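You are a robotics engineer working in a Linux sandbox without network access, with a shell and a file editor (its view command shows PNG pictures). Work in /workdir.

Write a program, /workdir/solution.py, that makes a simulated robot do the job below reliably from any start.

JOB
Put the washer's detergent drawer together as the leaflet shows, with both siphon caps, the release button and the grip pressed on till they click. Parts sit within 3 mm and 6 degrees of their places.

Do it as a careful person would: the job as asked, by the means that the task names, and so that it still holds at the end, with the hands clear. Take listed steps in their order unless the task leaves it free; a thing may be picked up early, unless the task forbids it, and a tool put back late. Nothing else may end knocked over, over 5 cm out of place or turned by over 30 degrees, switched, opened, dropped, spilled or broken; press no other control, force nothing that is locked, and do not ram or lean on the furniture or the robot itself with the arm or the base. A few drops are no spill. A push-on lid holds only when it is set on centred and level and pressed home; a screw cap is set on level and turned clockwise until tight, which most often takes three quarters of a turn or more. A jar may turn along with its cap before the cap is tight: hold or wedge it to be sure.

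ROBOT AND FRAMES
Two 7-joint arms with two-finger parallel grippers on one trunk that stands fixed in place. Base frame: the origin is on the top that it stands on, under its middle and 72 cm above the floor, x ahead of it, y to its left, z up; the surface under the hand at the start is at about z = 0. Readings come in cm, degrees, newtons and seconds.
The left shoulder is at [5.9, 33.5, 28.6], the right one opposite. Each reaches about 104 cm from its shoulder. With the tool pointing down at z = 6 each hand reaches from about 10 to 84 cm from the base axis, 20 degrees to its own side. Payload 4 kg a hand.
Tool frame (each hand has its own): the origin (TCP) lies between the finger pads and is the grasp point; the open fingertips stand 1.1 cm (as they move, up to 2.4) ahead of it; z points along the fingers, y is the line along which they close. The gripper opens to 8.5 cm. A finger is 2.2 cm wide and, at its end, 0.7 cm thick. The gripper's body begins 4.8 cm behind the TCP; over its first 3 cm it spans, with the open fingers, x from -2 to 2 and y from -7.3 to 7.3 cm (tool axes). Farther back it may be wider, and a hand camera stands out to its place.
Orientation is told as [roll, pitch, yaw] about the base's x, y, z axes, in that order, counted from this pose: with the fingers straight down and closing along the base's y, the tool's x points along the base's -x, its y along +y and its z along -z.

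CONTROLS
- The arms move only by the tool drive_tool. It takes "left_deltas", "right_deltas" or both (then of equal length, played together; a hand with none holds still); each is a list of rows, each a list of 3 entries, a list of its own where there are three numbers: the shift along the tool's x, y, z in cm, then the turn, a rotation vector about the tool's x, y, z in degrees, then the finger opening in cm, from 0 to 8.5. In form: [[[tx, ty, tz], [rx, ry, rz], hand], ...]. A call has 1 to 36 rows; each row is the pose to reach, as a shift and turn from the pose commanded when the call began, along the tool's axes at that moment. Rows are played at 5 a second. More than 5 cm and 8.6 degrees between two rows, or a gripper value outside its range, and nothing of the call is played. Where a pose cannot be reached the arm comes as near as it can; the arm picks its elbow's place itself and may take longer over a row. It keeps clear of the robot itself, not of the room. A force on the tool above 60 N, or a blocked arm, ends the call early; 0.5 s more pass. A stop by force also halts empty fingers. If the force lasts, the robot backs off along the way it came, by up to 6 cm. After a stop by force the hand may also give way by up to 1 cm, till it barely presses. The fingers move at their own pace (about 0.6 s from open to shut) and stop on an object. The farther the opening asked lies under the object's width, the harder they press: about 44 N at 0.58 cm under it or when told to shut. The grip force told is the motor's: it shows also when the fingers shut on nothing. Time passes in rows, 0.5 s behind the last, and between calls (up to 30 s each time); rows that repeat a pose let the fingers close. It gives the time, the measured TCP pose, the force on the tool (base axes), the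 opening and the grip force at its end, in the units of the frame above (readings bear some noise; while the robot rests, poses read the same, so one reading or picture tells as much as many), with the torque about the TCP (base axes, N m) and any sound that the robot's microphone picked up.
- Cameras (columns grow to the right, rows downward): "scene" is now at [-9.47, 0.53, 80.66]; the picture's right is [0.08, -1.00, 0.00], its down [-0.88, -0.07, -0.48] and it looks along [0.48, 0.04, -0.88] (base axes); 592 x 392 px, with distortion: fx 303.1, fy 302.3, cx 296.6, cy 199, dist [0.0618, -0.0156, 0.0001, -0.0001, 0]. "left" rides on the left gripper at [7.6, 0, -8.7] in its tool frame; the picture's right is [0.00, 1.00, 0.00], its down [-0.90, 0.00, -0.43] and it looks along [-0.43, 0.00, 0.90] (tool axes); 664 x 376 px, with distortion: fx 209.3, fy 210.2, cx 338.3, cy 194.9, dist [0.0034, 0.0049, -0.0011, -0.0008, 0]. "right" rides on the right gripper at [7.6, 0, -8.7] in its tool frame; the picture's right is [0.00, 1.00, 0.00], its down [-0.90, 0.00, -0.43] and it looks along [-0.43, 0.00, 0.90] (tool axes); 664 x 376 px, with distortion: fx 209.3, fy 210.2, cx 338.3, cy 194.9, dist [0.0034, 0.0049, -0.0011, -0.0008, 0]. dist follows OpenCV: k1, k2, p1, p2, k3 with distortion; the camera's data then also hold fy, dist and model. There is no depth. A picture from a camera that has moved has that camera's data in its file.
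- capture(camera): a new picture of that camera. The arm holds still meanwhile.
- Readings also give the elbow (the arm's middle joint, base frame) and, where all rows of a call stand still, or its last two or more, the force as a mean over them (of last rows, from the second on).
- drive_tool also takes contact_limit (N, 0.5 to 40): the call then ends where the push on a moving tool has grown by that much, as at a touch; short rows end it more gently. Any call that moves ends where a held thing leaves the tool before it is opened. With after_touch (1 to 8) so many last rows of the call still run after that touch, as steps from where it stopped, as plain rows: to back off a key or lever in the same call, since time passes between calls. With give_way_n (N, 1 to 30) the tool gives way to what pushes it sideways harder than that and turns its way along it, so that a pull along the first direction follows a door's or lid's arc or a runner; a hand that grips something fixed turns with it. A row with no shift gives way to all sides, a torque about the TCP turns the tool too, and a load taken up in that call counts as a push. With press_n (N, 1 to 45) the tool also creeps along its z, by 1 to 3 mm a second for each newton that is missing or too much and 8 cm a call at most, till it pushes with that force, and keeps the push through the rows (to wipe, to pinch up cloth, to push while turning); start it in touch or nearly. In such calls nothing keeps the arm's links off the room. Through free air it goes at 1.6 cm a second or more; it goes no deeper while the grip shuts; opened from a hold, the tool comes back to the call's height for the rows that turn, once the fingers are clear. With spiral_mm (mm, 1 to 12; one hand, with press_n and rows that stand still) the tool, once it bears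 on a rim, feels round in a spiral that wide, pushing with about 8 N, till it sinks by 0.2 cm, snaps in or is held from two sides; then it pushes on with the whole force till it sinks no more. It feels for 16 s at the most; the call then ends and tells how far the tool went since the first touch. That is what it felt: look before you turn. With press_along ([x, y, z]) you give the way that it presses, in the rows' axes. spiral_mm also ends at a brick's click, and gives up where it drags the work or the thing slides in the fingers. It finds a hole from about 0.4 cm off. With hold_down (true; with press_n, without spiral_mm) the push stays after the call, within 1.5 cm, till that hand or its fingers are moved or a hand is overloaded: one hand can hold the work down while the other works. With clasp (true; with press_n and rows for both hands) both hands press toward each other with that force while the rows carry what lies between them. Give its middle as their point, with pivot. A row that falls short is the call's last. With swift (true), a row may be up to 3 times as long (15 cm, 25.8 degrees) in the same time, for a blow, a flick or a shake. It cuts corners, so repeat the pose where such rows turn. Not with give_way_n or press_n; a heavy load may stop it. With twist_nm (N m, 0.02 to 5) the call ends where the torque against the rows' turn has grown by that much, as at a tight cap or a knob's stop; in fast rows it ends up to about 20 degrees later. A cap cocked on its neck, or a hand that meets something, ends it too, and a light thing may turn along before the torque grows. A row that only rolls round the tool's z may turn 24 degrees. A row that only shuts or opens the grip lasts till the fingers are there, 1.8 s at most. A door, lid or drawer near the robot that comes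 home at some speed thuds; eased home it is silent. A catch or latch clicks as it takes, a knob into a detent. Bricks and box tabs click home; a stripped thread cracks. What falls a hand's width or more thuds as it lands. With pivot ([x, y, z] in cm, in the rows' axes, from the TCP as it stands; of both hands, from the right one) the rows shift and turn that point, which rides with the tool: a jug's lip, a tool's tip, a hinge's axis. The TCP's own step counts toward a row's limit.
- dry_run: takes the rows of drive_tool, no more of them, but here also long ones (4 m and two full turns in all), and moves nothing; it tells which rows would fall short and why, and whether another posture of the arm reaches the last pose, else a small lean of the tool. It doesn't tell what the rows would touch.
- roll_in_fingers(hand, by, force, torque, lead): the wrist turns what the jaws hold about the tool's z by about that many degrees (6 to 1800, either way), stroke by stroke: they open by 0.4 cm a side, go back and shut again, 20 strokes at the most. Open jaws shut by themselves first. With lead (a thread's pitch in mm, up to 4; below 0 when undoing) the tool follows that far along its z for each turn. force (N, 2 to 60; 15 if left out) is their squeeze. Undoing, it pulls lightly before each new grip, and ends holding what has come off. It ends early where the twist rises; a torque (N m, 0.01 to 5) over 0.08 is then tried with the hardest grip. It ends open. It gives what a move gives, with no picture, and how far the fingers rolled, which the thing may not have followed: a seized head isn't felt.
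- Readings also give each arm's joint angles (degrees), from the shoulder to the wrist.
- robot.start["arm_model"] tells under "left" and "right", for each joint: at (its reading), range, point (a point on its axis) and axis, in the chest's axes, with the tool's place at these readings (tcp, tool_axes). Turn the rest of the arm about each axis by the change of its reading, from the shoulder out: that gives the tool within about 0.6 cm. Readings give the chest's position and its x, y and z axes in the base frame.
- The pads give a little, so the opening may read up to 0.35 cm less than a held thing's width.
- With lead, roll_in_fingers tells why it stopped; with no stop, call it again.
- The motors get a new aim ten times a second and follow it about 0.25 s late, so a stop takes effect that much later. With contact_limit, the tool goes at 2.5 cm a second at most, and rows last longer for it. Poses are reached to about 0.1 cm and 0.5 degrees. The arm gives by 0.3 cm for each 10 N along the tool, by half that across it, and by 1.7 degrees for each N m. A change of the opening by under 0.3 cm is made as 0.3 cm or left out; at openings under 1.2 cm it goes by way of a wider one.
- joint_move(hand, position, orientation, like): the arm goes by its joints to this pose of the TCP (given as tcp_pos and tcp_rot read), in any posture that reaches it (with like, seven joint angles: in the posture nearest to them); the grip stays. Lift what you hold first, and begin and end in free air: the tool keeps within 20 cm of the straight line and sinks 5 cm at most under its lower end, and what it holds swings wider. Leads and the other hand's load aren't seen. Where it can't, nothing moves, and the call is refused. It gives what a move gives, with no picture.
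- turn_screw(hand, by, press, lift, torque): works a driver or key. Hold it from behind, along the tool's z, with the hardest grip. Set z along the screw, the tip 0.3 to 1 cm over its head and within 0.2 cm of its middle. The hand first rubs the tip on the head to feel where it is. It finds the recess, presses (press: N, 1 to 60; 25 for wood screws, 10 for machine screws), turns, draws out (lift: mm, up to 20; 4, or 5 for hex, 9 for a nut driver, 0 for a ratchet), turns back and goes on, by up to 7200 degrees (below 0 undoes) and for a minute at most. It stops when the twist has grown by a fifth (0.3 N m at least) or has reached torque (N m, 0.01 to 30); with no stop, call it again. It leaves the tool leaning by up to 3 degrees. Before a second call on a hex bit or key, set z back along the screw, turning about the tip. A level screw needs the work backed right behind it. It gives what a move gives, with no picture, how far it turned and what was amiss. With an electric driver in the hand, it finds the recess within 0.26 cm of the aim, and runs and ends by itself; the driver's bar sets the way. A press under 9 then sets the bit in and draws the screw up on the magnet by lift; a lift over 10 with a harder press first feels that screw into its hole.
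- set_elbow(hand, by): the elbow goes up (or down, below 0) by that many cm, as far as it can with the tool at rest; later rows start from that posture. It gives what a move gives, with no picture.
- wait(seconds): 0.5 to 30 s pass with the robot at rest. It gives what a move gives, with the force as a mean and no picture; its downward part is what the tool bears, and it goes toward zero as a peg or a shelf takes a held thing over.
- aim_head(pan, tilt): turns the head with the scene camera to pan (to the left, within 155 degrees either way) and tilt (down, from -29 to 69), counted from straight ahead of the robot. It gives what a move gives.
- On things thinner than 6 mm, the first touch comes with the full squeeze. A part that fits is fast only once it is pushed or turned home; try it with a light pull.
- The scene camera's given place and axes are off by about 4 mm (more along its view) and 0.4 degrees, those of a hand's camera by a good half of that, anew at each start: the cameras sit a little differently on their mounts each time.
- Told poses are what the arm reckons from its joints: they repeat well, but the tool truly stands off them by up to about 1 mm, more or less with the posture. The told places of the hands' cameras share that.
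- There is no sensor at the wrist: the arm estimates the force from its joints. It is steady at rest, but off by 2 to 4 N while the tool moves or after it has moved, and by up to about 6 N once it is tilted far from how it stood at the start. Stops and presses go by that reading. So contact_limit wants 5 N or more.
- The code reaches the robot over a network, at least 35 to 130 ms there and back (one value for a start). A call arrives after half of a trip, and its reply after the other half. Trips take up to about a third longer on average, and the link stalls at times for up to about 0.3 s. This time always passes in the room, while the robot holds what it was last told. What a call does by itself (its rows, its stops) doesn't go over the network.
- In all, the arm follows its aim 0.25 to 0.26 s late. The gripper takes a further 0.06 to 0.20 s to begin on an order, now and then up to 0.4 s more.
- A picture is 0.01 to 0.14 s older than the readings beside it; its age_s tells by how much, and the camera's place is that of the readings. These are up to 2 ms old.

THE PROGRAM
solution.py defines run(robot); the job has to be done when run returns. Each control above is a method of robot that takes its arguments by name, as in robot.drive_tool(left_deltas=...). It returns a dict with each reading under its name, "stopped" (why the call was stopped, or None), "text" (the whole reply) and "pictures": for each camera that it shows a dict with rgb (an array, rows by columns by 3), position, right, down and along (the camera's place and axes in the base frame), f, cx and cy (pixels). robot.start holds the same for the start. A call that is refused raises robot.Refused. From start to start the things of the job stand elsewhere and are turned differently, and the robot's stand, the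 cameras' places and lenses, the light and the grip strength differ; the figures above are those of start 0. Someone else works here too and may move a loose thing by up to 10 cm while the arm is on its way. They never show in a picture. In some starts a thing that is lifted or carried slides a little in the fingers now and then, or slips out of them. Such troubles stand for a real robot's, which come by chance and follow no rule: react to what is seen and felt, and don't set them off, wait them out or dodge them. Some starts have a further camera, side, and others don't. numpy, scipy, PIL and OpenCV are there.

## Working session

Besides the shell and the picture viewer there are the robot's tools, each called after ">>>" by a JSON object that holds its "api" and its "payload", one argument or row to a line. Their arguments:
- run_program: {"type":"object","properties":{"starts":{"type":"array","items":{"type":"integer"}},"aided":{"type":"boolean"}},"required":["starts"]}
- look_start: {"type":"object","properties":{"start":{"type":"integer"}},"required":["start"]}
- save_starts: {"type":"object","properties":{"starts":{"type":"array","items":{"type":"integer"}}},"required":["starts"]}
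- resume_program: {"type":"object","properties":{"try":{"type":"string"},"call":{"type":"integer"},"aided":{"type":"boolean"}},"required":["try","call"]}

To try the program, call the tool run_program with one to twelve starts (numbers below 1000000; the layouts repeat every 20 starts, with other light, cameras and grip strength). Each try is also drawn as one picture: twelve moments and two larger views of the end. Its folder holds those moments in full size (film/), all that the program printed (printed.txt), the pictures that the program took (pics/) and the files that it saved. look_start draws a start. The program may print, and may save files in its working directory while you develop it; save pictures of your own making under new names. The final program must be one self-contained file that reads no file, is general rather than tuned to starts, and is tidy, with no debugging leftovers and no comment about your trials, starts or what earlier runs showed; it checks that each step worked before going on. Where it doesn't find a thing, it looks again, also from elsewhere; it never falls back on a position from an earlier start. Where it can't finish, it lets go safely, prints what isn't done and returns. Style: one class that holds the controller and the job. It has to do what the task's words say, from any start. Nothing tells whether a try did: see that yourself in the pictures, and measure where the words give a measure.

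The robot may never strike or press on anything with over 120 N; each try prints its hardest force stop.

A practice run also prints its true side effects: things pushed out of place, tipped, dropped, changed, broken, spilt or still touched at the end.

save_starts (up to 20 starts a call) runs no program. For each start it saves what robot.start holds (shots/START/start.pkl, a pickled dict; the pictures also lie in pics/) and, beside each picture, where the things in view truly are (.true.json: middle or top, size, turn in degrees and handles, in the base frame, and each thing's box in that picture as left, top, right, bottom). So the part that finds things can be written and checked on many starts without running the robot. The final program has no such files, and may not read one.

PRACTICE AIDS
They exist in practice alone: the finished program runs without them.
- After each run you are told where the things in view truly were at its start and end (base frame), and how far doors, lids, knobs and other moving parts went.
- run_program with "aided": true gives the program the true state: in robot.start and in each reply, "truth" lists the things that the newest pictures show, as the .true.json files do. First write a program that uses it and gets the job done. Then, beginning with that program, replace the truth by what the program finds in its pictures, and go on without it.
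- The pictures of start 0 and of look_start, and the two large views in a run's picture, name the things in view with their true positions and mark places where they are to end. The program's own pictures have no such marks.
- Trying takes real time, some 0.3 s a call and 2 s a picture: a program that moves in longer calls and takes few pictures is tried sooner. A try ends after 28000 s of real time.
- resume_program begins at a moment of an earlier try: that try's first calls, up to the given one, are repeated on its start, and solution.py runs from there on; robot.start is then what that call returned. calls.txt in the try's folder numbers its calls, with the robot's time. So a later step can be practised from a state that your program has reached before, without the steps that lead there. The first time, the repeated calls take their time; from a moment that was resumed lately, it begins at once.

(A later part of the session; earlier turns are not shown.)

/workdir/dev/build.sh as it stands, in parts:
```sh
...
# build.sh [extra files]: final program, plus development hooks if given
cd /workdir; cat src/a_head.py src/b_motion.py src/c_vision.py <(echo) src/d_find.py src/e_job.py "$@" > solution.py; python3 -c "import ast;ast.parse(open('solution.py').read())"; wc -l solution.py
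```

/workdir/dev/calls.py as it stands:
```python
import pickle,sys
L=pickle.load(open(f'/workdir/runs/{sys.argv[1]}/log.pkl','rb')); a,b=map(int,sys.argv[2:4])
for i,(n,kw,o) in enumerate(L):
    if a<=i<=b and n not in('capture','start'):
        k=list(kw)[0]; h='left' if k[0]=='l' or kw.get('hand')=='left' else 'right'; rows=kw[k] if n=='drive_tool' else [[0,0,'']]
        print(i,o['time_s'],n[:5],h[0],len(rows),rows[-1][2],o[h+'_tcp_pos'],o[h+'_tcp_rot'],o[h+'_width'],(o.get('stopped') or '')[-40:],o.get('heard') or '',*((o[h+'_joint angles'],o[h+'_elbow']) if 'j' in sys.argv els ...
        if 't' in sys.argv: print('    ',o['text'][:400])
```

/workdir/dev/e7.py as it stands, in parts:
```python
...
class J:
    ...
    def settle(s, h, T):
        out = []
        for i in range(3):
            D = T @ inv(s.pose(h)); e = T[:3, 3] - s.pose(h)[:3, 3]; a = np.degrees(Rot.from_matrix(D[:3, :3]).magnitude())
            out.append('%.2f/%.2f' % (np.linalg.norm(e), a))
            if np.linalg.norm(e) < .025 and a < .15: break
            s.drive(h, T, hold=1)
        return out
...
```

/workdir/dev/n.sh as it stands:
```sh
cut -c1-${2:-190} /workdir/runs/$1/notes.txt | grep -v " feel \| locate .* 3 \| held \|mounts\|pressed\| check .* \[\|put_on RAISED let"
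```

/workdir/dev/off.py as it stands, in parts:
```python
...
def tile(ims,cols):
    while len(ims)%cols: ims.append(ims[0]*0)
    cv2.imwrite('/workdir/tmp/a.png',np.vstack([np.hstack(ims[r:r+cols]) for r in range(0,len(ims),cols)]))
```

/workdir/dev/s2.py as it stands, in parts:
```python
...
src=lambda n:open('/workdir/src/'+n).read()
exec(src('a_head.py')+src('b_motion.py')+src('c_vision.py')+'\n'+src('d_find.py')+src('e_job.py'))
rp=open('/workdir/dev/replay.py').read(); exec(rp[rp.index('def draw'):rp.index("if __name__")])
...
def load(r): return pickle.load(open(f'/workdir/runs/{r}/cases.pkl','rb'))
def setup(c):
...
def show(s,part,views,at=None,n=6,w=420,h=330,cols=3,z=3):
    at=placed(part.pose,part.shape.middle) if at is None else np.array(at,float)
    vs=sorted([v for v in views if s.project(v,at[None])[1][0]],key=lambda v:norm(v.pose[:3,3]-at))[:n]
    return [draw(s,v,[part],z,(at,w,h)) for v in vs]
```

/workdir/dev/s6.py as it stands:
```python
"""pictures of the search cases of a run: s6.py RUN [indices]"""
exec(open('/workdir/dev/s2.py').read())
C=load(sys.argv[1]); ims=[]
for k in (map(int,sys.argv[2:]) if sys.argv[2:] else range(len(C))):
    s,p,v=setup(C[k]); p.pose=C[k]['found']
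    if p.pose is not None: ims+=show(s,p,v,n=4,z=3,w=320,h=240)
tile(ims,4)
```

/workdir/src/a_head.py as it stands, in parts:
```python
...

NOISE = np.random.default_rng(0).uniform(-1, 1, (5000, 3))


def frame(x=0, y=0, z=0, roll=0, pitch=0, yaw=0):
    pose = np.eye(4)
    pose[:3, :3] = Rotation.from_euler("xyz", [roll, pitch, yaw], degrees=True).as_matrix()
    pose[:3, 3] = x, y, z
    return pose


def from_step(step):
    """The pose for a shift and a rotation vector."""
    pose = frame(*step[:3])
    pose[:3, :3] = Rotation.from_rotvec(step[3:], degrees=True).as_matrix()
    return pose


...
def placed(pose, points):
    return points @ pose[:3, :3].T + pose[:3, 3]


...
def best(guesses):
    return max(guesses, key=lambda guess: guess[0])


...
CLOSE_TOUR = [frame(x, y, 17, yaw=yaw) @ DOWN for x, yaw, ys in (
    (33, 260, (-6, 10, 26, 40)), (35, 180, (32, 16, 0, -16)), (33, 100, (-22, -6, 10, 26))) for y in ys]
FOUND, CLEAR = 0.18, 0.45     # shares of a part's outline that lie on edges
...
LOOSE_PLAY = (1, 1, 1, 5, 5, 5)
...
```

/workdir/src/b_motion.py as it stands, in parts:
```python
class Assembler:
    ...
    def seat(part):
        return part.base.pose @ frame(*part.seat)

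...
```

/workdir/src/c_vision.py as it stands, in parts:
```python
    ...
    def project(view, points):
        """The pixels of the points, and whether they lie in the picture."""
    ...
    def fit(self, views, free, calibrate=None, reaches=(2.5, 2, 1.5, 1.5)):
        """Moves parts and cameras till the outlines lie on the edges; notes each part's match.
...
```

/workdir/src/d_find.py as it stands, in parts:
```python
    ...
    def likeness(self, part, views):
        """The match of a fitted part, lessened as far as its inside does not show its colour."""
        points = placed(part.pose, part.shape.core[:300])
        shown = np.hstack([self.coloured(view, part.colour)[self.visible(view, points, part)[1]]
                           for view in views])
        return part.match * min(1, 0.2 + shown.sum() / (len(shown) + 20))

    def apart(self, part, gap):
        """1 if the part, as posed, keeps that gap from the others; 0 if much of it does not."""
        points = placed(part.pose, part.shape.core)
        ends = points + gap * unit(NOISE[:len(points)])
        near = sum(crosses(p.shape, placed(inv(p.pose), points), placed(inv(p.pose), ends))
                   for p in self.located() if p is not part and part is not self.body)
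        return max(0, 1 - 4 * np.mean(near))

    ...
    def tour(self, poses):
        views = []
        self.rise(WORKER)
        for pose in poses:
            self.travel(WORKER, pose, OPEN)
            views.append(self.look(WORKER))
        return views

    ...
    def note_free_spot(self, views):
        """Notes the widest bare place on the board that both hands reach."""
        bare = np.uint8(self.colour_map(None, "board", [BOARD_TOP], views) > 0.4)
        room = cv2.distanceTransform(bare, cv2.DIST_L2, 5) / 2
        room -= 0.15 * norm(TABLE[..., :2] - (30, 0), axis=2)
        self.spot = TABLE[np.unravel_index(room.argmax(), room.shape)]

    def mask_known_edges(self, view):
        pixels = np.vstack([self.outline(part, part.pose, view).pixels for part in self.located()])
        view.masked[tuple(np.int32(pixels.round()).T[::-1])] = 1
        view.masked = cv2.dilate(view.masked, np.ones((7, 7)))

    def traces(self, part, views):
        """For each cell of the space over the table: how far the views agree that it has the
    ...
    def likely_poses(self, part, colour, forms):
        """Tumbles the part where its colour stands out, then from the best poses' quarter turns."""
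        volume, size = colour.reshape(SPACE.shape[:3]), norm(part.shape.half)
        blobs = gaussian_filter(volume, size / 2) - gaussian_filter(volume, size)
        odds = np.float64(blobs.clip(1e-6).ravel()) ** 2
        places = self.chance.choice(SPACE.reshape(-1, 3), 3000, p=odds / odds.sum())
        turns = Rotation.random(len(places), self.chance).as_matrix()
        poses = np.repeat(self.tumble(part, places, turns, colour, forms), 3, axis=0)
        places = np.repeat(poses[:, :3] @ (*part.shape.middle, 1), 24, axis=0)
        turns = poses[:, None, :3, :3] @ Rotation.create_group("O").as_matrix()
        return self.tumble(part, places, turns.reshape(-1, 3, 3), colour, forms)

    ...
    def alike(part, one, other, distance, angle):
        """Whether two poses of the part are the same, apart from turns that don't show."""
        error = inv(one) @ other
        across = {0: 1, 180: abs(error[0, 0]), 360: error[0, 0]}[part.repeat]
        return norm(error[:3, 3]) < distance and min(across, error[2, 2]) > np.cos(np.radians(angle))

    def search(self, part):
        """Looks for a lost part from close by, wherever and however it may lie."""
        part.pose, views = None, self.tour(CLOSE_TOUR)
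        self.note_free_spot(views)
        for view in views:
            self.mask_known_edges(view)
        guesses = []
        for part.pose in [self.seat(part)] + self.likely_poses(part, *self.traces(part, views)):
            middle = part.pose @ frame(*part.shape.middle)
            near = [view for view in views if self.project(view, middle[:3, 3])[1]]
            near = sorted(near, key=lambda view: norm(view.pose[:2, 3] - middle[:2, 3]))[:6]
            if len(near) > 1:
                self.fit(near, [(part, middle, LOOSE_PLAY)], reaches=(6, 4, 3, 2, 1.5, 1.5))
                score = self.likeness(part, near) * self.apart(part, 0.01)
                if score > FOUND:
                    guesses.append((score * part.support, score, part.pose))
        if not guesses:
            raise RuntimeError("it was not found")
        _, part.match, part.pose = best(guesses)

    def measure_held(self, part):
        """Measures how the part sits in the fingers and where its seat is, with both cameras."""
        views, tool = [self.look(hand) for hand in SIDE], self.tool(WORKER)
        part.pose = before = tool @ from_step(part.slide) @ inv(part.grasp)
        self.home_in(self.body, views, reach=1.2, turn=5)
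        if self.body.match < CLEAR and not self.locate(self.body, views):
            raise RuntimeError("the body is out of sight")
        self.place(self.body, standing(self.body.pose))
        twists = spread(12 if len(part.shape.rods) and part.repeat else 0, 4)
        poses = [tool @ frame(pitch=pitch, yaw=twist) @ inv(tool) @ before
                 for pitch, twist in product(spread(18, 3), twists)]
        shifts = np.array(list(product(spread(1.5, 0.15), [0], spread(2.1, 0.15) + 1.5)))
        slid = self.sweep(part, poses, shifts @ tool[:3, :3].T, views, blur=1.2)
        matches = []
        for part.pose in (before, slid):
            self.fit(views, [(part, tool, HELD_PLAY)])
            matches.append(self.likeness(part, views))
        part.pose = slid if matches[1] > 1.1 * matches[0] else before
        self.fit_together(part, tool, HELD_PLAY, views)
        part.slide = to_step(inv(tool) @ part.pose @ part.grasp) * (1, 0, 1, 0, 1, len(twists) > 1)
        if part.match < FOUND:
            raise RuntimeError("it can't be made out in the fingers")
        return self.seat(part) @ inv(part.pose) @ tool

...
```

>>> {"api": "run_program", "payload": {
  "starts": [100,101,102,103,104,105]
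}}

```text
start 100: the program ran to its end; ended at 870 s after 519 calls; force stops 0; side effects: none; picture: runs/027_start100/film.png
truly, at the start (base frame, cm): softener insert middle [40.7, 30.5, 3.7], turned -90.0 degrees; bleach insert middle [40.7, 13.0, 3.7], turned -90.0 degrees; prewash insert middle [40.7, -16.5, 4.0], turned -90.0 degrees; liquid gate middle [30.5, -14.0, 4.2], turned -90.0 degrees; outlet grid middle [30.5, -20.0, 4.2], turned -90.0 degrees; dispenser front middle [26.3, 33.0, 4.7], turned -90.0 degrees; blue siphon cap middle [41.0, 21.5, 3.3], turned -90.0 degrees; yellow siphon cap middle [41.0, 4.8, 3.3], turned -90.0 degrees; release button middle [21.5, -17.0, 2.5], turned -90.0 degrees; dispenser grip middle [36.5, 40.0, 1.8], turned -90.0 degrees; detergent drawer leaflet middle [57.5, 12.3, 13.3], turned -89.0 degrees; dispenser body middle [27.0, 14.0, 3.4], turned -90.0 degrees; blue sun tee middle [52.6, -38.2, 3.5], its own corners (two of the hem, then the upper outer ends) [[43.5, -35.9, 0.5], [61.7, -34.0, 0.6], [57.6, -37.5, 0.5], [48.8, -39.4, 0.5]], the middle of its top edge [59.1, -41.2, 1.5], 19% lying open; blue work board middle [31.5, 10.0, 1.1], turned -90.0 degrees; laundry tray middle [52.5, -37.0, 2.5], turned 180.0 degrees
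truly, at the end (base frame, cm): softener insert middle [30.5, 19.8, 4.1], turned -90.0 degrees; bleach insert middle [30.6, 12.0, 4.1], turned -90.0 degrees; prewash insert middle [23.7, 21.5, 4.4], turned -90.0 degrees; liquid gate middle [23.7, 13.0, 4.6], turned -90.0 degrees; outlet grid middle [23.7, 6.0, 4.6], turned -90.0 degrees; dispenser front middle [27.1, 25.8, 4.9], turned -90.0 degrees; blue siphon cap middle [30.5, 19.8, 5.7], turned -95.0 degrees; yellow siphon cap middle [30.6, 12.0, 5.7], turned 23.0 degrees; release button middle [30.5, 5.5, 5.5], turned -92.0 degrees; dispenser grip middle [27.1, 26.4, 8.5], turned -90.0 degrees; dispenser body middle [27.1, 14.0, 3.4], turned -90.0 degrees; blue work board middle [31.5, 10.0, 1.1], turned -90.0 degrees; detergent drawer leaflet middle [57.5, 12.3, 13.3], turned -89.0 degrees; folded orange tee middle [53.5, 56.5, 4.0], turned -89.0 degrees; blue sun tee middle [52.6, -38.2, 3.5], its own corners (two of the hem, then the upper outer ends) [[43.5, -35.9, 0.5], [61.7, -34.0, 0.6], [57.6, -37.5, 0.5], [48.8, -39.4, 0.5]], the middle of its top edge [59.1, -41.2, 1.5], 19% lying open; folded yellow tee middle [54.5, 56.9, 1.9], turned -91.0 degrees
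Trouble with the prewash insert: the fingers missed it.
Trouble with the yellow siphon cap: let fall.
Trouble with the outlet grid: let fall.
Trouble with the grip: let fall.
Trouble with the grip: the fingers missed it.
The drawer is put together.
cpu 179 pecks {}

start 101: the program ran to its end; ended at 897 s after 498 calls; force stops 0; side effects: none; picture: runs/027_start101/film.png
truly, at the start (base frame, cm): softener insert middle [40.7, 30.5, 3.7], turned -90.0 degrees; bleach insert middle [40.7, 13.0, 3.7], turned -90.0 degrees; prewash insert middle [40.7, -16.5, 4.0], turned -90.0 degrees; liquid gate middle [30.5, -14.0, 4.2], turned -90.0 degrees; outlet grid middle [30.5, -20.0, 4.2], turned -90.0 degrees; dispenser front middle [26.3, 33.0, 4.7], turned -90.0 degrees; blue siphon cap middle [41.0, 21.5, 3.3], turned -90.0 degrees; yellow siphon cap middle [41.0, 4.8, 3.3], turned -90.0 degrees; release button middle [21.5, -17.0, 2.5], turned -90.0 degrees; dispenser grip middle [36.5, 40.0, 1.8], turned -90.0 degrees; detergent drawer leaflet middle [57.4, 13.8, 13.3], turned -90.0 degrees; blue work board middle [31.5, 10.0, 1.1], turned -90.0 degrees; dispenser body middle [27.0, 14.0, 3.4], turned -90.0 degrees; blue sun tee middle [52.7, -38.1, 3.5], its own corners (two of the hem, then the upper outer ends) [[43.5, -35.9, 0.5], [61.7, -34.0, 0.6], [57.6, -37.5, 0.5], [48.8, -39.3, 0.5]], the middle of its top edge [59.1, -41.1, 1.5], 19% lying open; laundry tray middle [52.5, -37.0, 2.5], turned -180.0 degrees; folded orange tee middle [53.5, 56.6, 4.0], turned -89.0 degrees
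truly, at the end (base frame, cm): softener insert middle [30.5, 19.8, 4.1], turned -90.0 degrees; bleach insert middle [30.5, 11.8, 4.1], turned -90.0 degrees; prewash insert middle [23.7, 21.5, 4.4], turned -90.0 degrees; liquid gate middle [23.7, 12.9, 4.6], turned -90.0 degrees; outlet grid middle [23.7, 5.9, 4.6], turned -90.0 degrees; dispenser front middle [27.9, 33.7, 3.3], turned 109.0 degrees; blue siphon cap middle [30.5, 19.8, 5.7], turned 71.0 degrees; yellow siphon cap middle [30.5, 11.8, 5.7], turned -88.0 degrees; release button middle [30.5, 5.4, 5.5], turned -90.0 degrees; dispenser grip middle [36.5, 40.0, 1.8], turned -90.0 degrees; dispenser body middle [27.1, 13.9, 3.4], turned -90.0 degrees; detergent drawer leaflet middle [57.4, 13.8, 13.3], turned -90.0 degrees; blue work board middle [31.5, 10.0, 1.1], turned -90.0 degrees; folded orange tee middle [53.5, 56.6, 4.0], turned -89.0 degrees; folded yellow tee middle [54.5, 57.0, 1.9], turned -91.0 degrees; teal work board middle [54.0, 57.0, 0.5], turned -90.0 degrees
Trouble with the blue siphon cap: let fall.
Trouble with the outlet grid: let fall.
Trouble with the front: let fall.
Trouble with the front: it found no way there; nothing moved.
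Trouble with the front: it found no way there; nothing moved.
Trouble with the front: it found no way there; nothing moved.
Trouble with the front: it found no way there; nothing moved.
front FAILED
The drawer is put together.
cpu 220 pecks {}

start 102: the program ran to its end; ended at 793 s after 490 calls; force stops 0; side effects: none; picture: runs/027_start102/film.png
truly, at the start (base frame, cm): softener insert middle [40.7, 30.5, 3.7], turned -90.0 degrees; bleach insert middle [40.7, 13.0, 3.7], turned -90.0 degrees; prewash insert middle [40.7, -16.5, 4.0], turned -90.0 degrees; liquid gate middle [30.5, -14.0, 4.2], turned -90.0 degrees; outlet grid middle [30.5, -20.0, 4.2], turned -90.0 degrees; dispenser front middle [26.3, 33.0, 4.7], turned -90.0 degrees; blue siphon cap middle [41.0, 21.5, 3.3], turned -90.0 degrees; yellow siphon cap middle [41.0, 4.8, 3.3], turned -90.0 degrees; release button middle [21.5, -17.0, 2.5], turned -90.0 degrees; dispenser grip middle [36.5, 40.0, 1.8], turned -90.0 degrees; blue sun tee middle [52.7, -38.1, 3.5], its own corners (two of the hem, then the upper outer ends) [[43.5, -35.9, 0.5], [61.7, -34.0, 0.6], [57.6, -37.5, 0.5], [48.8, -39.3, 0.5]], the middle of its top edge [59.1, -41.1, 1.5], 19% lying open; detergent drawer leaflet middle [57.8, 6.8, 13.3], turned -89.0 degrees; dispenser body middle [27.0, 14.0, 3.4], turned -90.0 degrees; laundry tray middle [52.5, -37.0, 2.5], turned -180.0 degrees; blue work board middle [31.5, 10.0, 1.1], turned -90.0 degrees; folded orange tee middle [53.5, 56.6, 4.0], turned -89.0 degrees
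truly, at the end (base frame, cm): softener insert middle [30.5, 19.9, 4.1], turned -90.0 degrees; bleach insert middle [30.6, 11.8, 4.1], turned -90.0 degrees; prewash insert middle [23.7, 21.5, 4.4], turned -90.0 degrees; liquid gate middle [23.7, 12.9, 4.6], turned -90.0 degrees; outlet grid middle [23.7, 6.0, 4.6], turned -90.0 degrees; dispenser front middle [27.0, 25.7, 4.9], turned -90.0 degrees; blue siphon cap middle [30.5, 19.9, 5.7], turned -101.0 degrees; yellow siphon cap middle [30.6, 11.8, 5.7], turned -90.0 degrees; release button middle [30.5, 5.5, 5.5], turned -92.0 degrees; dispenser grip middle [27.0, 26.3, 8.5], turned -90.0 degrees; dispenser body middle [27.1, 14.0, 3.4], turned -90.0 degrees; blue work board middle [31.5, 10.0, 1.1], turned -90.0 degrees; detergent drawer leaflet middle [57.8, 6.8, 13.3], turned -89.0 degrees; folded orange tee middle [53.5, 56.6, 4.0], turned -89.0 degrees; blue sun tee middle [52.7, -38.1, 3.5], its own corners (two of the hem, then the upper outer ends) [[43.5, -35.9, 0.5], [61.7, -34.0, 0.6], [57.6, -37.5, 0.5], [48.8, -39.3, 0.5]], the middle of its top edge [59.1, -41.1, 1.5], 19% lying open; folded yellow tee middle [54.5, 57.0, 1.9], turned -91.0 degrees
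Trouble with the blue siphon cap: let fall.
Trouble with the outlet grid: let fall.
Trouble with the outlet grid: it found no way there; nothing moved.
Trouble with the outlet grid: it slipped out of the right hand.
Trouble with the grip: let fall.
The drawer is put together.
cpu 150 pecks {'liqu': 1}

start 103: the program ran to its end; ended at 706 s after 421 calls; force stops 0; side effects: dd front is still touched; picture: runs/027_start103/film.png
truly, at the start (base frame, cm): softener insert middle [40.7, 30.5, 3.7], turned -90.0 degrees; bleach insert middle [40.7, 13.0, 3.7], turned -90.0 degrees; prewash insert middle [40.7, -16.5, 4.0], turned -90.0 degrees; liquid gate middle [30.5, -14.0, 4.2], turned -90.0 degrees; outlet grid middle [30.5, -20.0, 4.2], turned -90.0 degrees; dispenser front middle [26.3, 33.0, 4.7], turned -90.0 degrees; blue siphon cap middle [41.0, 21.5, 3.3], turned -90.0 degrees; yellow siphon cap middle [41.0, 4.8, 3.3], turned -90.0 degrees; release button middle [21.5, -17.0, 2.5], turned -90.0 degrees; dispenser grip middle [36.5, 40.0, 1.8], turned -90.0 degrees; detergent drawer leaflet middle [57.6, 17.1, 13.3], turned -91.0 degrees; dispenser body middle [27.0, 14.0, 3.4], turned -90.0 degrees; blue work board middle [31.5, 10.0, 1.1], turned -90.0 degrees; blue sun tee middle [52.6, -38.2, 3.5], its own corners (two of the hem, then the upper outer ends) [[43.5, -35.9, 0.5], [61.7, -34.0, 0.6], [57.6, -37.5, 0.5], [48.8, -39.4, 0.5]], the middle of its top edge [59.1, -41.2, 1.5], 19% lying open
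truly, at the end (base frame, cm): softener insert middle [30.6, 19.9, 4.1], turned -90.0 degrees; bleach insert middle [30.5, 11.9, 4.1], turned -90.0 degrees; prewash insert middle [23.7, 21.5, 4.4], turned -90.0 degrees; liquid gate middle [23.6, 13.0, 4.6], turned -90.0 degrees; dispenser front middle [26.7, 27.9, 18.4], turned -90.0 degrees; blue siphon cap middle [30.6, 19.9, 5.7], turned -90.0 degrees; yellow siphon cap middle [30.5, 11.9, 5.7], turned -109.0 degrees; release button middle [30.5, 5.5, 5.5], turned -92.0 degrees; dispenser grip middle [36.5, 40.0, 1.8], turned -90.0 degrees; dispenser body middle [27.1, 14.0, 3.4], turned -90.0 degrees; blue work board middle [31.5, 10.0, 1.1], turned -90.0 degrees; detergent drawer leaflet middle [57.6, 17.1, 13.3], turned -91.0 degrees; folded orange tee middle [53.5, 56.5, 4.0], turned -89.0 degrees; folded yellow tee middle [54.5, 56.9, 1.9], turned -91.0 degrees; teal work board middle [54.0, 57.0, 0.5], turned -90.0 degrees
Trouble with the yellow siphon cap: let fall.
Trouble with the liquid gate: let fall.
Trouble with the front: let fall.
Trouble with the front: it found no way there; nothing moved.
Trouble with the front: it found no way there; nothing moved.
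Trouble with the front: it found no way there; nothing moved.
Trouble with the front: it found no way there; nothing moved.
front FAILED
Trouble with the job: it found no way there; nothing moved.
Trouble with the hands: it found no way there; nothing moved.
Not put on: front, grip
cpu 133 pecks {}

start 104: the program ran to its end; ended at 1085 s after 639 calls; force stops 0; side effects: none; picture: runs/027_start104/film.png
truly, at the start (base frame, cm): softener insert middle [40.7, 30.5, 3.7], turned -90.0 degrees; bleach insert middle [40.7, 13.0, 3.7], turned -90.0 degrees; prewash insert middle [40.7, -16.5, 4.0], turned -90.0 degrees; liquid gate middle [30.5, -14.0, 4.2], turned -90.0 degrees; outlet grid middle [30.5, -20.0, 4.2], turned -90.0 degrees; dispenser front middle [26.3, 33.0, 4.7], turned -90.0 degrees; blue siphon cap middle [41.0, 21.5, 3.3], turned -90.0 degrees; yellow siphon cap middle [41.0, 4.8, 3.3], turned -90.0 degrees; release button middle [21.5, -17.0, 2.5], turned -90.0 degrees; dispenser grip middle [36.5, 40.0, 1.8], turned -90.0 degrees; detergent drawer leaflet middle [57.5, 5.3, 13.3], turned -90.0 degrees; blue sun tee middle [52.6, -38.2, 3.5], its own corners (two of the hem, then the upper outer ends) [[43.5, -35.9, 0.5], [61.7, -34.0, 0.6], [57.6, -37.5, 0.5], [48.8, -39.4, 0.5]], the middle of its top edge [59.1, -41.2, 1.5], 19% lying open; laundry tray middle [52.5, -37.0, 2.5], turned 180.0 degrees; dispenser body middle [27.0, 14.0, 3.4], turned -90.0 degrees; blue work board middle [31.5, 10.0, 1.1], turned -90.0 degrees; folded orange tee middle [53.5, 56.5, 4.0], turned -89.0 degrees
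truly, at the end (base frame, cm): softener insert middle [30.4, 19.7, 4.1], turned -89.0 degrees; bleach insert middle [30.5, 11.7, 4.1], turned -90.0 degrees; prewash insert middle [23.6, 21.2, 4.4], turned -90.0 degrees; liquid gate middle [23.6, 12.6, 4.6], turned -90.0 degrees; outlet grid middle [25.8, 1.3, 4.1], turned -95.0 degrees; dispenser front middle [26.9, 25.4, 4.9], turned -89.0 degrees; blue siphon cap middle [30.4, 19.7, 5.7], turned -77.0 degrees; yellow siphon cap middle [30.5, 11.7, 5.7], turned -89.0 degrees; release button middle [30.5, 5.2, 5.5], turned -80.0 degrees; dispenser grip middle [26.9, 26.0, 8.6], turned 91.0 degrees; dispenser body middle [27.0, 13.7, 3.4], turned -89.0 degrees; blue work board middle [31.5, 10.0, 1.1], turned -90.0 degrees; detergent drawer leaflet middle [57.5, 5.3, 13.3], turned -90.0 degrees; folded orange tee middle [53.5, 56.5, 4.0], turned -89.0 degrees; blue sun tee middle [52.6, -38.2, 3.5], its own corners (two of the hem, then the upper outer ends) [[43.5, -35.9, 0.5], [61.7, -34.0, 0.6], [57.6, -37.5, 0.5], [48.8, -39.4, 0.5]], the middle of its top edge [59.1, -41.2, 1.5], 19% lying open; folded yellow tee middle [54.5, 56.9, 1.9], turned -91.0 degrees
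Trouble with the bleach insert: let fall.
Trouble with the outlet grid: let fall.
Trouble with the outlet grid: the fingers missed it.
Trouble with the outlet grid: the fingers met something on their way.
Trouble with the outlet grid: the fingers missed it.
Trouble with the outlet grid: the fingers met something on their way.
outlet grid FAILED
Trouble with the release button: it slipped out of the left hand.
Trouble with the grip: let fall.
Trouble with the grip: it had to be laid on a free place first.
The drawer is put together.
cpu 245 pecks {}

start 105: the program ran to its end; ended at 854 s after 552 calls; force stops 0; side effects: none; picture: runs/027_start105/film.png
truly, at the start (base frame, cm): softener insert middle [40.7, 30.5, 3.7], turned -90.0 degrees; bleach insert middle [40.7, 13.0, 3.7], turned -90.0 degrees; prewash insert middle [40.7, -16.5, 4.0], turned -90.0 degrees; liquid gate middle [30.5, -14.0, 4.2], turned -90.0 degrees; outlet grid middle [30.5, -20.0, 4.2], turned -90.0 degrees; dispenser front middle [26.3, 33.0, 4.7], turned -90.0 degrees; blue siphon cap middle [41.0, 21.5, 3.3], turned -90.0 degrees; yellow siphon cap middle [41.0, 4.8, 3.3], turned -90.0 degrees; release button middle [21.5, -17.0, 2.5], turned -90.0 degrees; dispenser grip middle [36.5, 40.0, 1.8], turned -90.0 degrees; detergent drawer leaflet middle [58.2, 10.9, 13.3], turned -91.0 degrees; dispenser body middle [27.0, 14.0, 3.4], turned -90.0 degrees; blue work board middle [31.5, 10.0, 1.1], turned -90.0 degrees
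truly, at the end (base frame, cm): softener insert middle [30.5, 19.9, 4.1], turned -90.0 degrees; bleach insert middle [30.6, 11.9, 4.1], turned -90.0 degrees; prewash insert middle [23.7, 21.5, 4.4], turned 90.0 degrees; liquid gate middle [23.6, 12.9, 4.6], turned -90.0 degrees; outlet grid middle [23.7, 6.0, 4.6], turned -90.0 degrees; dispenser front middle [27.0, 25.8, 4.9], turned -90.0 degrees; blue siphon cap middle [30.5, 19.9, 5.7], turned -91.0 degrees; yellow siphon cap middle [30.6, 11.9, 5.7], turned -91.0 degrees; release button middle [30.5, 5.5, 5.5], turned -91.0 degrees; dispenser grip middle [27.0, 26.4, 8.5], turned -90.0 degrees; dispenser body middle [27.1, 14.0, 3.4], turned -90.0 degrees; blue work board middle [31.5, 10.0, 1.1], turned -90.0 degrees; detergent drawer leaflet middle [58.2, 10.9, 13.3], turned -91.0 degrees; folded orange tee middle [53.5, 56.6, 4.0], turned -89.0 degrees; blue sun tee middle [52.7, -38.1, 3.5], its own corners (two of the hem, then the upper outer ends) [[43.5, -35.9, 0.5], [61.7, -34.0, 0.6], [57.6, -37.5, 0.5], [48.8, -39.3, 0.5]], the middle of its top edge [59.1, -41.1, 1.5], 19% lying open; folded yellow tee middle [54.5, 57.0, 1.9], turned -91.0 degrees
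Trouble with the prewash insert: let fall.
Trouble with the prewash insert: the fingers missed it.
Trouble with the outlet grid: let fall.
Trouble with the grip: let fall.
The drawer is put together.
cpu 162 pecks {'grip': 9}
```

```bash
cd /workdir; for r in 101 103; do echo == $r; bash dev/n.sh 027_start$r 215 | grep -v "put_on RAISED" | grep -A30 "locate front 1"; done; grep -i "refus\|no way" runs/027_start10[13]/calls.txt | cut -c1-260 | head -12; tail -8 runs/027_start103/calls.txt | cut -c1-200
```

```text
== 101
616.7 #353 locate front 1 0.5 [26.24 33.01  0.9   0.08 -0.01 -0.02]
662.9 #391 search front 0.57 219.92 middle [27.88 33.68  3.42] up [0.09 1.   0.  ] x [ 1.   -0.09 -0.  ] spot [36.5 -5.5]
662.9 #391 handover cost 2.41 width 6.5 hold [-5.48 -0.95  3.25] [ 0.34  0.94 -0.  ] [ 0.  0. -1.] pinch [-0.26  0.   -0.97] [-0. -1. -0.]
729.5 #423 search front 0.56 207.03 middle [27.87 33.67  3.42] up [0.09 1.   0.  ] x [ 1.   -0.09 -0.  ] spot [36.5 -5.5]
729.5 #423 handover cost 2.38 width 6.5 hold [-5.46 -0.94  3.25] [ 0.35  0.94 -0.  ] [-0.  0. -1.] pinch [-0.26  0.   -0.97] [-0. -1. -0.]
793.7 #455 search front 0.57 149.67 middle [27.87 33.69  3.42] up [0.09 1.   0.  ] x [ 1.   -0.09 -0.  ] spot [36.5 -5.5]
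793.7 #455 handover cost 2.38 width 6.5 hold [-5.49 -0.95  3.25] [ 0.34  0.94 -0.  ] [ 0.  0. -1.] pinch [-0.26  0.   -0.97] [-0. -1. -0.]
858.8 #487 search front 0.57 212.25 middle [27.88 33.68  3.43] up [0.09 1.   0.  ] x [ 1.   -0.09 -0.  ] spot [36.5 -5.5]
858.8 #487 handover cost 2.54 width 6.51 hold [-5.24 -0.95  3.25] [ 0.34  0.94 -0.  ] [-0.  0. -1.] pinch [-0.26  0.   -0.97] [-0. -1. -0.]
== 103
600.2 #353 locate front 1 0.58 [26.31 32.96  0.91  0.06 -0.02 -0.11]
642.0 #391 search front 0.65 141.4 middle [26.69 27.51  4.61] up [-0.   -0.68  0.74] x [1. 0. 0.] spot [37.5 -4. ]
642.0 #391 handover cost 5.31 width 1.2 hold [-8.93  0.48  3.5 ] [ 0.34  0.   -0.94] [0. 1. 0.] pinch [-0.26  0.   -0.97] [-0. -1. -0.]
408 699.5 s drive_tool
409 700.2 s joint_move
410 701.4 s drive_tool
411 702.2 s drive_tool
412 702.9 s joint_move
413 704.1 s drive_tool
414 704.8 s drive_tool
415 705.6 s joint_move
```

```bash
cd /workdir && python3 dev/calls.py 027_start103 391 406 j | cut -c1-210; python3 dev/calls.py 027_start101 391 396 j | cut -c1-210; sed -n '391,402p' runs/027_start103/calls.txt | tr '\n' ';'; echo;  sed -n '391,398p' runs/027_start101/calls.txt | tr '\n' ';'; python3 - <<'E'
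import pickle
s=pickle.load(open('/workdir/shots/0/start.pkl','rb'))
print([ (j['range']) for j in (s['arm_model']['right']['joints'] if 'joints' in s['arm_model']['right'] else [])], list(s['arm_model']['right']))
E
```

```text
392 674.0 joint l 1  [33.06, 34.01, 29.93] [-0.1, 0.1, -180.0] 8.51   [-4.4, -3.9, -1.9, 111.8, -0.1, 71.9, 2.5] [3.09, 33.27, 70.61]
393 680.5 joint r 1  [14.59, 22.16, 18.95] [44.2, -14.7, -13.5] 8.51   [90.6, 25.6, -3.2, 120.6, 108.0, 24.5, -21.2] [6.41, -14.8, 66.5]
394 681.5 drive r 2 8.5 [14.55, 22.25, 11.3] [44.7, -14.5, -13.8] 8.51   [81.9, 38.1, -15.4, 123.6, 127.3, 38.3, -40.2] [10.2, -7.49, 61.79]
395 683.2 drive r 2 2.7008326108668577 [14.59, 22.2, 11.22] [44.6, -14.5, -13.8] 2.77   [81.8, 38.2, -15.4, 123.7, 127.4, 38.3, -40.2] [10.2, -7.49, 61.79]
396 684.0 drive r 1 2.7008326108668577 [14.77, 22.46, 10.94] [44.6, -14.5, -13.8] 2.77   [81.6, 38.8, -15.4, 123.3, 127.9, 38.4, -40.4] [10.38, -7.21, 61.5]
397 688.1 drive r 18 2.7008326108668577 [17.82, 28.06, 4.7] [44.5, -14.5, -13.8] 2.77   [78.3, 50.6, -14.2, 112.8, 135.1, 38.2, -41.5] [13.11, -1.4, 55.41]
398 689.8 drive r 4 0.0 [17.79, 28.15, 4.71] [44.6, -14.6, -13.8] 1.4   [78.4, 50.7, -14.2, 112.7, 135.0, 38.2, -41.4] [13.09, -1.32, 55.39]
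399 691.0 drive r 3 0.0 [17.73, 28.1, 6.81] [44.5, -14.4, -13.8] 1.4   [78.6, 47.5, -13.8, 112.9, 132.2, 35.8, -39.0] [12.71, -2.79, 57.08]
400 692.2 drive r 3 0.0 [17.7, 28.2, 18.99] [44.3, -14.5, -13.7] 1.4   [89.2, 30.8, 1.4, 109.8, 100.7, 18.3, -10.1] [6.81, -11.49, 64.7]
401 693.4 drive l 3 8.5 [33.05, 34.01, 29.94] [-0.1, 0.1, -180.0] 8.51   [-4.4, -3.9, -1.9, 111.8, -0.1, 72.0, 2.5] [3.09, 33.31, 70.61]
402 694.2 drive l 1 8.5 [32.94, 33.97, 30.04] [-0.1, 0.1, -180.0] 8.51   [-4.4, -4.1, -1.9, 111.8, -0.1, 72.2, 2.5] [2.91, 33.3, 70.47]
403 694.9 joint l 1  [32.97, 33.99, 29.96] [-0.1, 0.1, -180.0] 8.51   [-4.4, -4.0, -1.9, 111.9, -0.1, 72.0, 2.5] [2.99, 33.28, 70.59]
404 696.1 drive l 3 8.5 [32.97, 33.99, 29.97] [-0.1, 0.1, -180.0] 8.51   [-4.4, -4.0, -1.9, 111.9, -0.1, 72.0, 2.5] [2.99, 33.28, 70.59]
405 696.8 drive l 1 8.5 [32.97, 33.99, 29.97] [-0.1, 0.1, -180.0] 8.51   [-4.4, -4.0, -1.9, 111.9, -0.1, 72.0, 2.5] [2.99, 33.28, 70.59]
406 697.6 joint l 1  [32.97, 33.99, 29.97] [-0.1, 0.1, -180.0] 8.51   [-4.4, -4.0, -1.9, 111.9, -0.1, 72.0, 2.5] [2.99, 33.28, 70.59]
392 695.6 joint l 1  [32.98, 33.97, 29.99] [0.2, 0.1, 180.0] 8.53   [-5.5, -4.0, -2.7, 111.8, -0.4, 72.1, 3.0] [3.0, 33.3, 70.59]
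393 697.1 drive l 3 8.5 [32.98, 33.95, 29.96] [0.2, 0.0, 179.9] 8.53   [-5.5, -3.9, -2.7, 111.8, -0.4, 72.1, 3.0] [3.1, 33.31, 70.59]
394 698.0 drive l 1 8.5 [32.98, 33.95, 29.96] [0.2, 0.0, 179.9] 8.53   [-5.5, -3.9, -2.7, 111.8, -0.4, 72.1, 3.0] [3.1, 33.31, 70.59]
395 698.8 joint l 1  [32.98, 33.95, 29.96] [0.2, 0.0, 179.9] 8.53   [-5.5, -3.9, -2.7, 111.8, -0.4, 72.1, 3.0] [3.1, 33.31, 70.59]
396 699.9 drive r 3 8.5 [24.0, -32.01, 35.03] [0.2, 0.0, 89.9] 8.48   [4.3, -18.4, 1.1, 113.0, 0.3, 85.5, -93.4] [-7.2, -34.51, 68.51]
391 642.0 s capture;392 674.0 s joint_move;393 680.5 s joint_move;394 681.5 s drive_tool;395 683.2 s drive_tool;396 684.0 s drive_tool;397 688.1 s drive_tool;398 689.8 s drive_tool;399 691.0 s drive_tool;400 692.2 s drive_tool;401 693.4 s drive_tool;402 694.2 s drive_tool;
391 663.0 s capture;392 695.6 s joint_move;393 697.1 s drive_tool;394 698.0 s drive_tool;395 698.8 s joint_move;396 699.9 s drive_tool;397 700.7 s drive_tool;398 701.6 s joint_move;[] ['at', 'range', 'point', 'axis', 'slides', 'tcp', 'tool_axes']
```

```bash
cd /workdir && bash dev/n.sh 027_start104 215 | grep -v "put_on RAISED" | grep -A40 "locate outlet grid 1" | head -34 | grep -v "== done"; python3 dev/s6.py 027_start104 1 2 3 4
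```

```text
370.5 #230 locate outlet grid 1 0.58 [ 30.39 -19.99   0.91   0.01   0.01  -0.37]
420.6 #269 search outlet grid 0.6 54.97 middle [25.49  1.59  4.12] up [ 1.    0.01 -0.02] x [0.02 0.35 0.94] spot [36.5 -5.5]
420.6 #269 handover cost 1.71 width 0.4 hold [ 4.55  0.   -0.14] [-0.94 -0.    0.37] [-0.  1. -0.] pinch [ 0.  0. -1.] [-0. -1.  0.]
458.8 #276 recover RAISED the fingers missed it
496.4 #308 search outlet grid 0.57 50.48 middle [25.27  1.46  4.17] up [0.06 0.25 0.97] x [-1.    0.02  0.05] spot [36.5 -5.5]
522.9 #312 locate outlet grid 1 0.36 [ 26.3    1.05   0.98 -14.88   2.69  -5.1 ]
526.8 #316 locate outlet grid 1 0.2 [ 27.52   1.29   0.97 -14.84   2.82  -4.12]
530.6 #320 locate outlet grid 1 0.39 [ 26.31   1.09   0.97 -14.63   3.42   0.54]
534.3 #324 locate outlet grid 1 0.42 [ 26.19   1.11   0.97 -14.67   3.29  -0.48]
575.3 #359 search outlet grid 0.58 71.64 middle [25.27  1.42  4.32] up [-1.    0.02 -0.02] x [ 0.01 -0.33 -0.94] spot [36.5 -5.5]
575.3 #359 handover cost 1.15 width 4.42 hold [ 4.26 -0.57  2.16] [-0.95  0.33  0.02] [-0. -0. -1.] pinch [ 0.  0. -1.] [-0. -1.  0.]
615.8 #366 recover RAISED the fingers missed it
656.2 #398 search outlet grid 0.48 77.75 middle [25.56  1.3   3.71] up [0.06 0.14 0.99] x [ 0.99 -0.11 -0.05] spot [36.5 -5.5]
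681.8 #402 locate outlet grid 1 0.37 [25.33  0.87  0.44 -8.33  3.16 -5.32]
702.0 #415 locate release button 1 0.59 [ 21.43 -17.04   0.93  -0.    -0.01   0.45]
748.0 #454 search release button 0.66 11.83 middle [30.23 -2.43  2.65] up [-0.04  0.    1.  ] x [-0.3  -0.96 -0.01] spot [37.5 -7.5]
773.0 #458 locate release button 1 0.7 [ 30.33  -2.47   1.08   0.18  -2.41 -17.07]
810.4 #487 locate front 1 0.56 [26.29 32.97  0.92  0.04  0.03 -0.09]
846.0 #514 locate grip 1 0.68 [36.52 39.97  0.91 -0.    0.01  0.09]
892.9 #553 search grip 0.74 230.37 middle [31.3  33.88  2.4 ] up [ 0.2  -0.61  0.77] x [0.95 0.33 0.01] spot [36.5 -5.5]
892.9 #553 handover cost 9.28 width 2.2 hold [-4.43 -0.03  3.24] [ 0.35  0.   -0.94] [-0.  1. -0.] pinch [-0.26  0.   -0.97] [-0. -1. -0.]
948.4 #566 recover RAISED it had to be laid on a free place first
987.0 #597 search grip 0.56 111.79 middle [36.73 -7.5   2.2 ] up [ 0.34 -0.94 -0.03] x [ 0.94  0.34 -0.  ] spot [31. -4.]
987.0 #597 handover cost 1.89 width 1.57 hold [-4.21 -1.31  0.81] [-0.    1.    0.03] [-0. -0.  1.] pinch [-0.26  0.   -0.97] [-0. -1. -0.]
1057.8 #618 recovered grip
```

View /workdir/tmp/a.png

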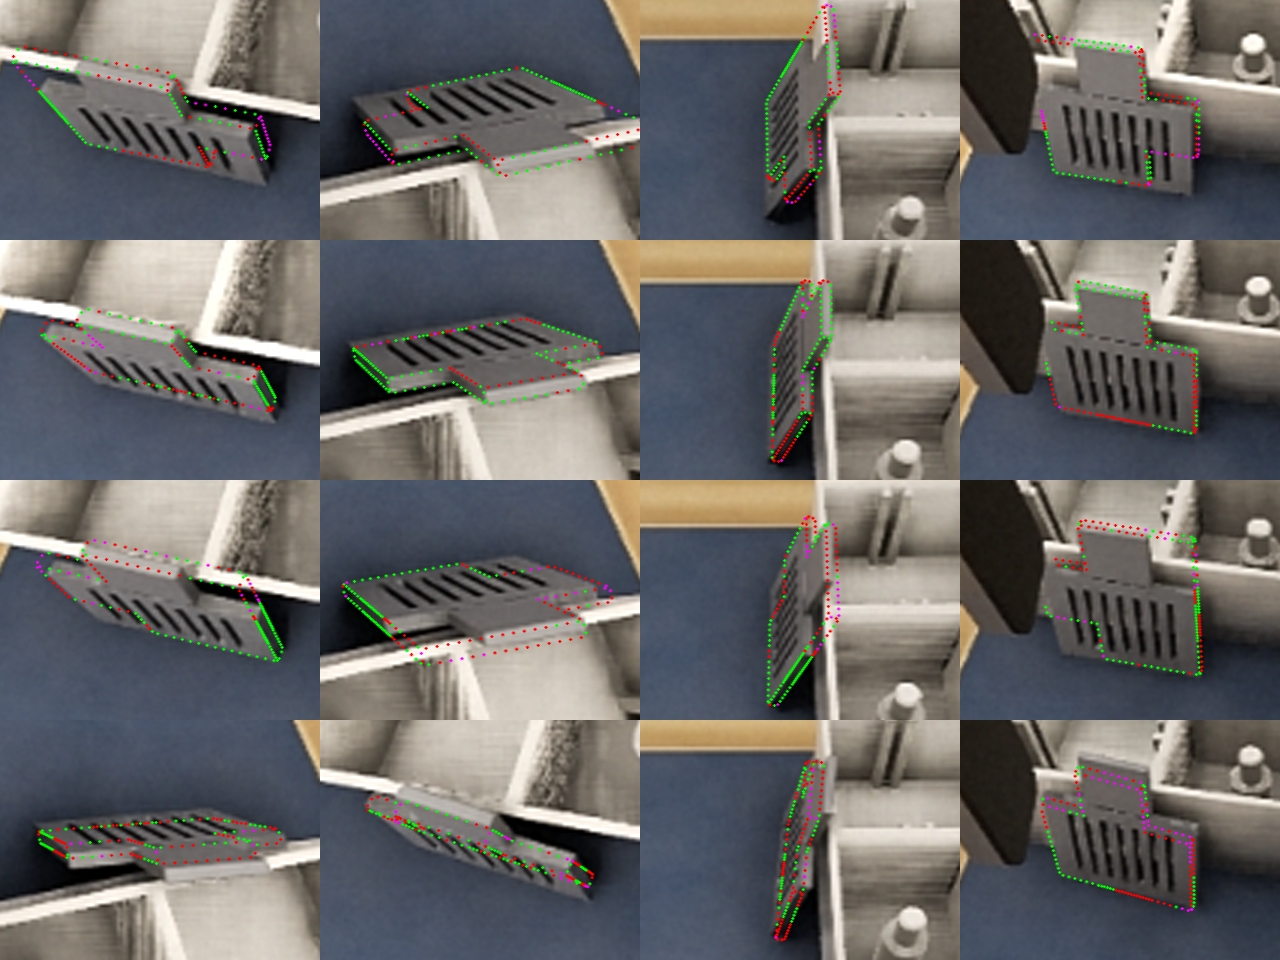

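```bash
cd /workdir && cat > dev/b4.py <<'E'
exec(open('/workdir/dev/s2.py').read())
C=load('027_start104'); ims=[]
for k in (1,2,3,4):
    s,p,v=setup(C[k]); exec(sys.argv[1])
    for w in v: s.mask_known_edges(w)
    near=sorted([w for w in v if s.project(w,np.array([25.5,1.4,4.1]))[1]],key=lambda w:norm(w.pose[:2,3]-(25.5,1.4)))[:6]
    for name,pose in (('found',C[k]['found']),('true',frame(25.8,1.3,4.1,yaw=-5 if k==4 else 0)@frame(roll=-19)@frame(*-p.shape.middle))):
        p.pose=pose; s.fit(near,[(p,p.pose@frame(*p.shape.middle),LOOSE_PLAY)],reaches=(6,4,3,2,1.5,1.5) if name=='true' else (1.5,))
        l=s.likeness(p,near); print(k,name,'%.2f %.2f %.2f %.0f -> %.0f'%(p.match,l,s.apart(p,.01),p.support,l*p.support*s.apart(p,.01)),placed(p.pose,p.shape.middle),p.pose[:3,2],p.pose[:3,0])
    if k in(2,4): ims+=show(s,p,near,n=6,w=320,h=240,z=3)[:4]
tile(ims,4)
E
python3 dev/b4.py pass
```

```text
1 found 0.62 0.62 1.00 106 -> 66 [25.52  1.56  4.18] [ 1.    0.   -0.01] [0.03 0.35 0.94]
1 true 0.74 0.74 1.00 173 -> 129 [25.38  1.53  4.15] [0.02 0.34 0.94] [ 1.   -0.02 -0.01]
2 found 0.58 0.58 1.00 129 -> 74 [25.27  1.46  4.18] [0.06 0.26 0.96] [-1.    0.02  0.05]
2 true 0.71 0.71 1.00 191 -> 136 [25.38  1.38  4.18] [0.02 0.3  0.95] [ 1.   -0.02 -0.02]
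3 found 0.55 0.55 1.00 135 -> 74 [25.27  1.41  4.33] [-1.    0.02 -0.  ] [ 0.02 -0.33 -0.94]
3 true 0.72 0.72 1.00 193 -> 140 [25.37  1.39  4.19] [0.02 0.3  0.95] [ 1.   -0.02 -0.02]
4 found 0.46 0.46 1.00 120 -> 56 [25.56  1.33  3.73] [0.06 0.14 0.99] [ 0.99 -0.11 -0.05]
4 true 0.70 0.70 1.00 194 -> 136 [25.75  1.38  4.22] [0.04 0.26 0.96] [ 1.   -0.09 -0.02]
```

```bash
cd /workdir && python3 - <<'E'
def sub(f,a,b,n=1):
    t=open('src/'+f).read(); assert t.count(a)>=1,(f,a); open('src/'+f,'w').write(t.replace(a,b) if n==0 else t.replace(a,b,n))
t=open('src/d_find.py').read()
a=t.index('    def search(self, part):'); b=t.index('    def measure_held')
t=t[:a]+'''    def settle(self, part, pose, views):
        """Fits a loose part from that pose in the nearest views; gives a score and the pose."""
        part.pose, middle = pose, pose @ frame(*part.shape.middle)
        near = [view for view in views if self.project(view, middle[:3, 3])[1]]
        near = sorted(near, key=lambda view: norm(view.pose[:2, 3] - middle[:2, 3]))[:6]
        if len(near) < 2:
            return 0, pose
        self.fit(near, [(part, middle, LOOSE_PLAY)], reaches=(6, 4, 3, 2, 1.5, 1.5))
        score = self.likeness(part, near) * self.apart(part, 0.01)
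        return score * part.support * (score > FOUND), part.pose

    def search(self, part):
        """Looks for a lost part from close by, wherever and however it may lie."""
        part.pose, views = None, self.tour(CLOSE_TOUR)
        self.note_free_spot(views)
        for view in views:
            self.mask_known_edges(view)
        poses = [self.seat(part)] + self.likely_poses(part, *self.traces(part, views))
        guesses = [self.settle(part, pose, views) for pose in poses]
        middle, same = frame(*part.shape.middle), [np.eye(3)] * 15
        for turn in [*same, *QUARTER_TURNS, *same]:
            jolt = from_step(self.chance.normal(0, (0.3, 0.3, 0.3, 7, 7, 7)))
            jolt[:3, :3] = jolt[:3, :3] @ turn
            guesses.append(self.settle(part, best(guesses)[1] @ middle @ jolt @ inv(middle), views))
        score, part.pose = best(guesses)
        if not score:
            raise RuntimeError("it was not found")

'''+t[b:]
open('src/d_find.py','w').write(t)
sub('d_find.py','Rotation.create_group("O").as_matrix()','QUARTER_TURNS')
sub('a_head.py','(5000, 3))\n','(5000, 3))\nQUARTER_TURNS = Rotation.create_group("O").as_matrix()\n')
E
cat > dev/s8.py <<'E'
"""search on all stored cases: s8.py HALF code RUNPREFIX..."""
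exec(open('/workdir/dev/s2.py').read()); exec(sys.argv[2]); import glob
cases=[(f.split('/')[-2],k,c) for a in sys.argv[3:] for f in sorted(glob.glob(f'/workdir/runs/{a}*/cases.pkl')) for k,c in enumerate(pickle.load(open(f,'rb')))]
last=None
for r,k,c in cases[int(sys.argv[1])::2]:
    s,p,v=setup(c)
    if s.body.pose is None: continue
    if p.base.pose is None: p.base.pose=s.seat(p.base)
    G=[]; st=s.settle; s.settle=lambda *a:(G.append(st(*a)),G[-1])[1]; t=time.process_time()
    try: s.search(p)
    except RuntimeError: print(r,k,p.name,'none'); continue
    a,b=best(G[:-54]),best(G); same=s.alike(p,a[1],b[1],.3,5)
    print(r[:3]+r[9:],k,p.name[:6],'%.0f -> %.0f'%(a[0],b[0]),'' if same else '%s %s'%(placed(a[1],p.shape.middle).round(1),a[1][:3,2].round(1)),placed(b[1],p.shape.middle).round(1),b[1][:3,2].round(1),'%.0fs'%(time.process_time()-t),flush=True)
E
(python3 dev/s8.py 0 pass 027_start100 027_start104 027_start105 027_start102 025 > tmp/r0.txt 2>&1 &) ; timeout 570 python3 dev/s8.py 1 pass 027_start100 027_start104 027_start105 027_start102 025 > tmp/r1.txt 2>&1; cat tmp/r0.txt tmp/r1.txt | sort | cut -c1-140
```

```text
02524 0 bleach 572 -> 573  [38.9 13.2  3.7] [-0. -0.  1.] 36s
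02524 1 releas 72 -> 72  [25.1 -4.1  2.1] [0.2 1.  0.2] 25s
02524 2 releas 79 -> 79  [35.5 -5.5  2.4] [ 1.  0. -0.] 26s
02524 3 front 204 -> 206  [27.1 27.6  4.1] [-0.  -0.8  0.6] 33s
02524 4 front 200 -> 202  [27.1 28.4  3.5] [ 0.   0.8 -0.6] 34s
02524 5 front 198 -> 200  [27.1 28.4  3.5] [ 0.   0.8 -0.6] 34s
02524 6 front 212 -> 213  [27.1 27.6  4.1] [-0.  -0.8  0.6] 34s
027100 0 prewas 651 -> 651  [40.1 -9.1  3.9] [0. 0. 1.] 35s
027100 1 yellow 194 -> 195  [38.8  9.6  2.2] [-0.7  0.7  0.1] 26s
027100 2 outlet 110 -> 110  [ 29.2 -13.6   2.3] [-0.1  1.   0. ] 29s
027100 3 grip 183 -> 185  [35.1 38.2  1.6] [-0.  -0.1  1. ] 30s
027100 4 grip 188 -> 190  [35.  39.2  1.5] [-0. -0.  1.] 29s
027102 0 blue s 82 -> 85  [38.9 21.8  3.4] [-0. -0.  1.] 25s
027102 1 outlet 186 -> 193  [26.1 -0.   3.5] [0.  0.7 0.7] 27s
027102 2 outlet 230 -> 230  [40.8 -1.4  1.2] [ 1.  0. -0.] 29s
027102 3 grip 154 -> 164  [36.  39.   2.8] [-0.   0.7  0.7] 30s
027104 0 bleach 689 -> 721  [39.1 12.9  3.9] [ 0. -0.  1.] 36s
027104 1 outlet 128 -> 130  [25.4  1.5  4.2] [0.  0.3 0.9] 25s
027104 2 outlet 135 -> 136  [25.4  1.4  4.2] [0.  0.3 1. ] 26s
027104 3 outlet 141 -> 141  [25.4  1.4  4.3] [0.  0.3 1. ] 26s
027104 4 outlet 60 -> 80  [25.8  1.4  4.2] [ 1.  -0.1 -0. ] 26s
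027104 5 releas 90 -> 92  [30.2 -2.4  2.7] [-0.  0.  1.] 25s
027104 6 grip 226 -> 227  [31.3 33.9  2.4] [ 0.2 -0.6  0.8] 29s
027104 7 grip 163 -> 173  [36.7 -7.5  2.2] [ 0.3 -0.9 -0. ] 31s
027105 0 prewas 205 -> 207  [32.8 -2.5  3.5] [-0.1 -1.   0. ] 32s
027105 1 prewas 188 -> 188  [26.9 -6.7  3.5] [-0.2 -1.  -0. ] 32s
027105 2 outlet 190 -> 200  [26.  -0.2  3.2] [0.  0.8 0.6] 26s
027105 3 grip 216 -> 223  [35.8 38.6  1.7] [ 0.  -0.1  1. ] 29s
```

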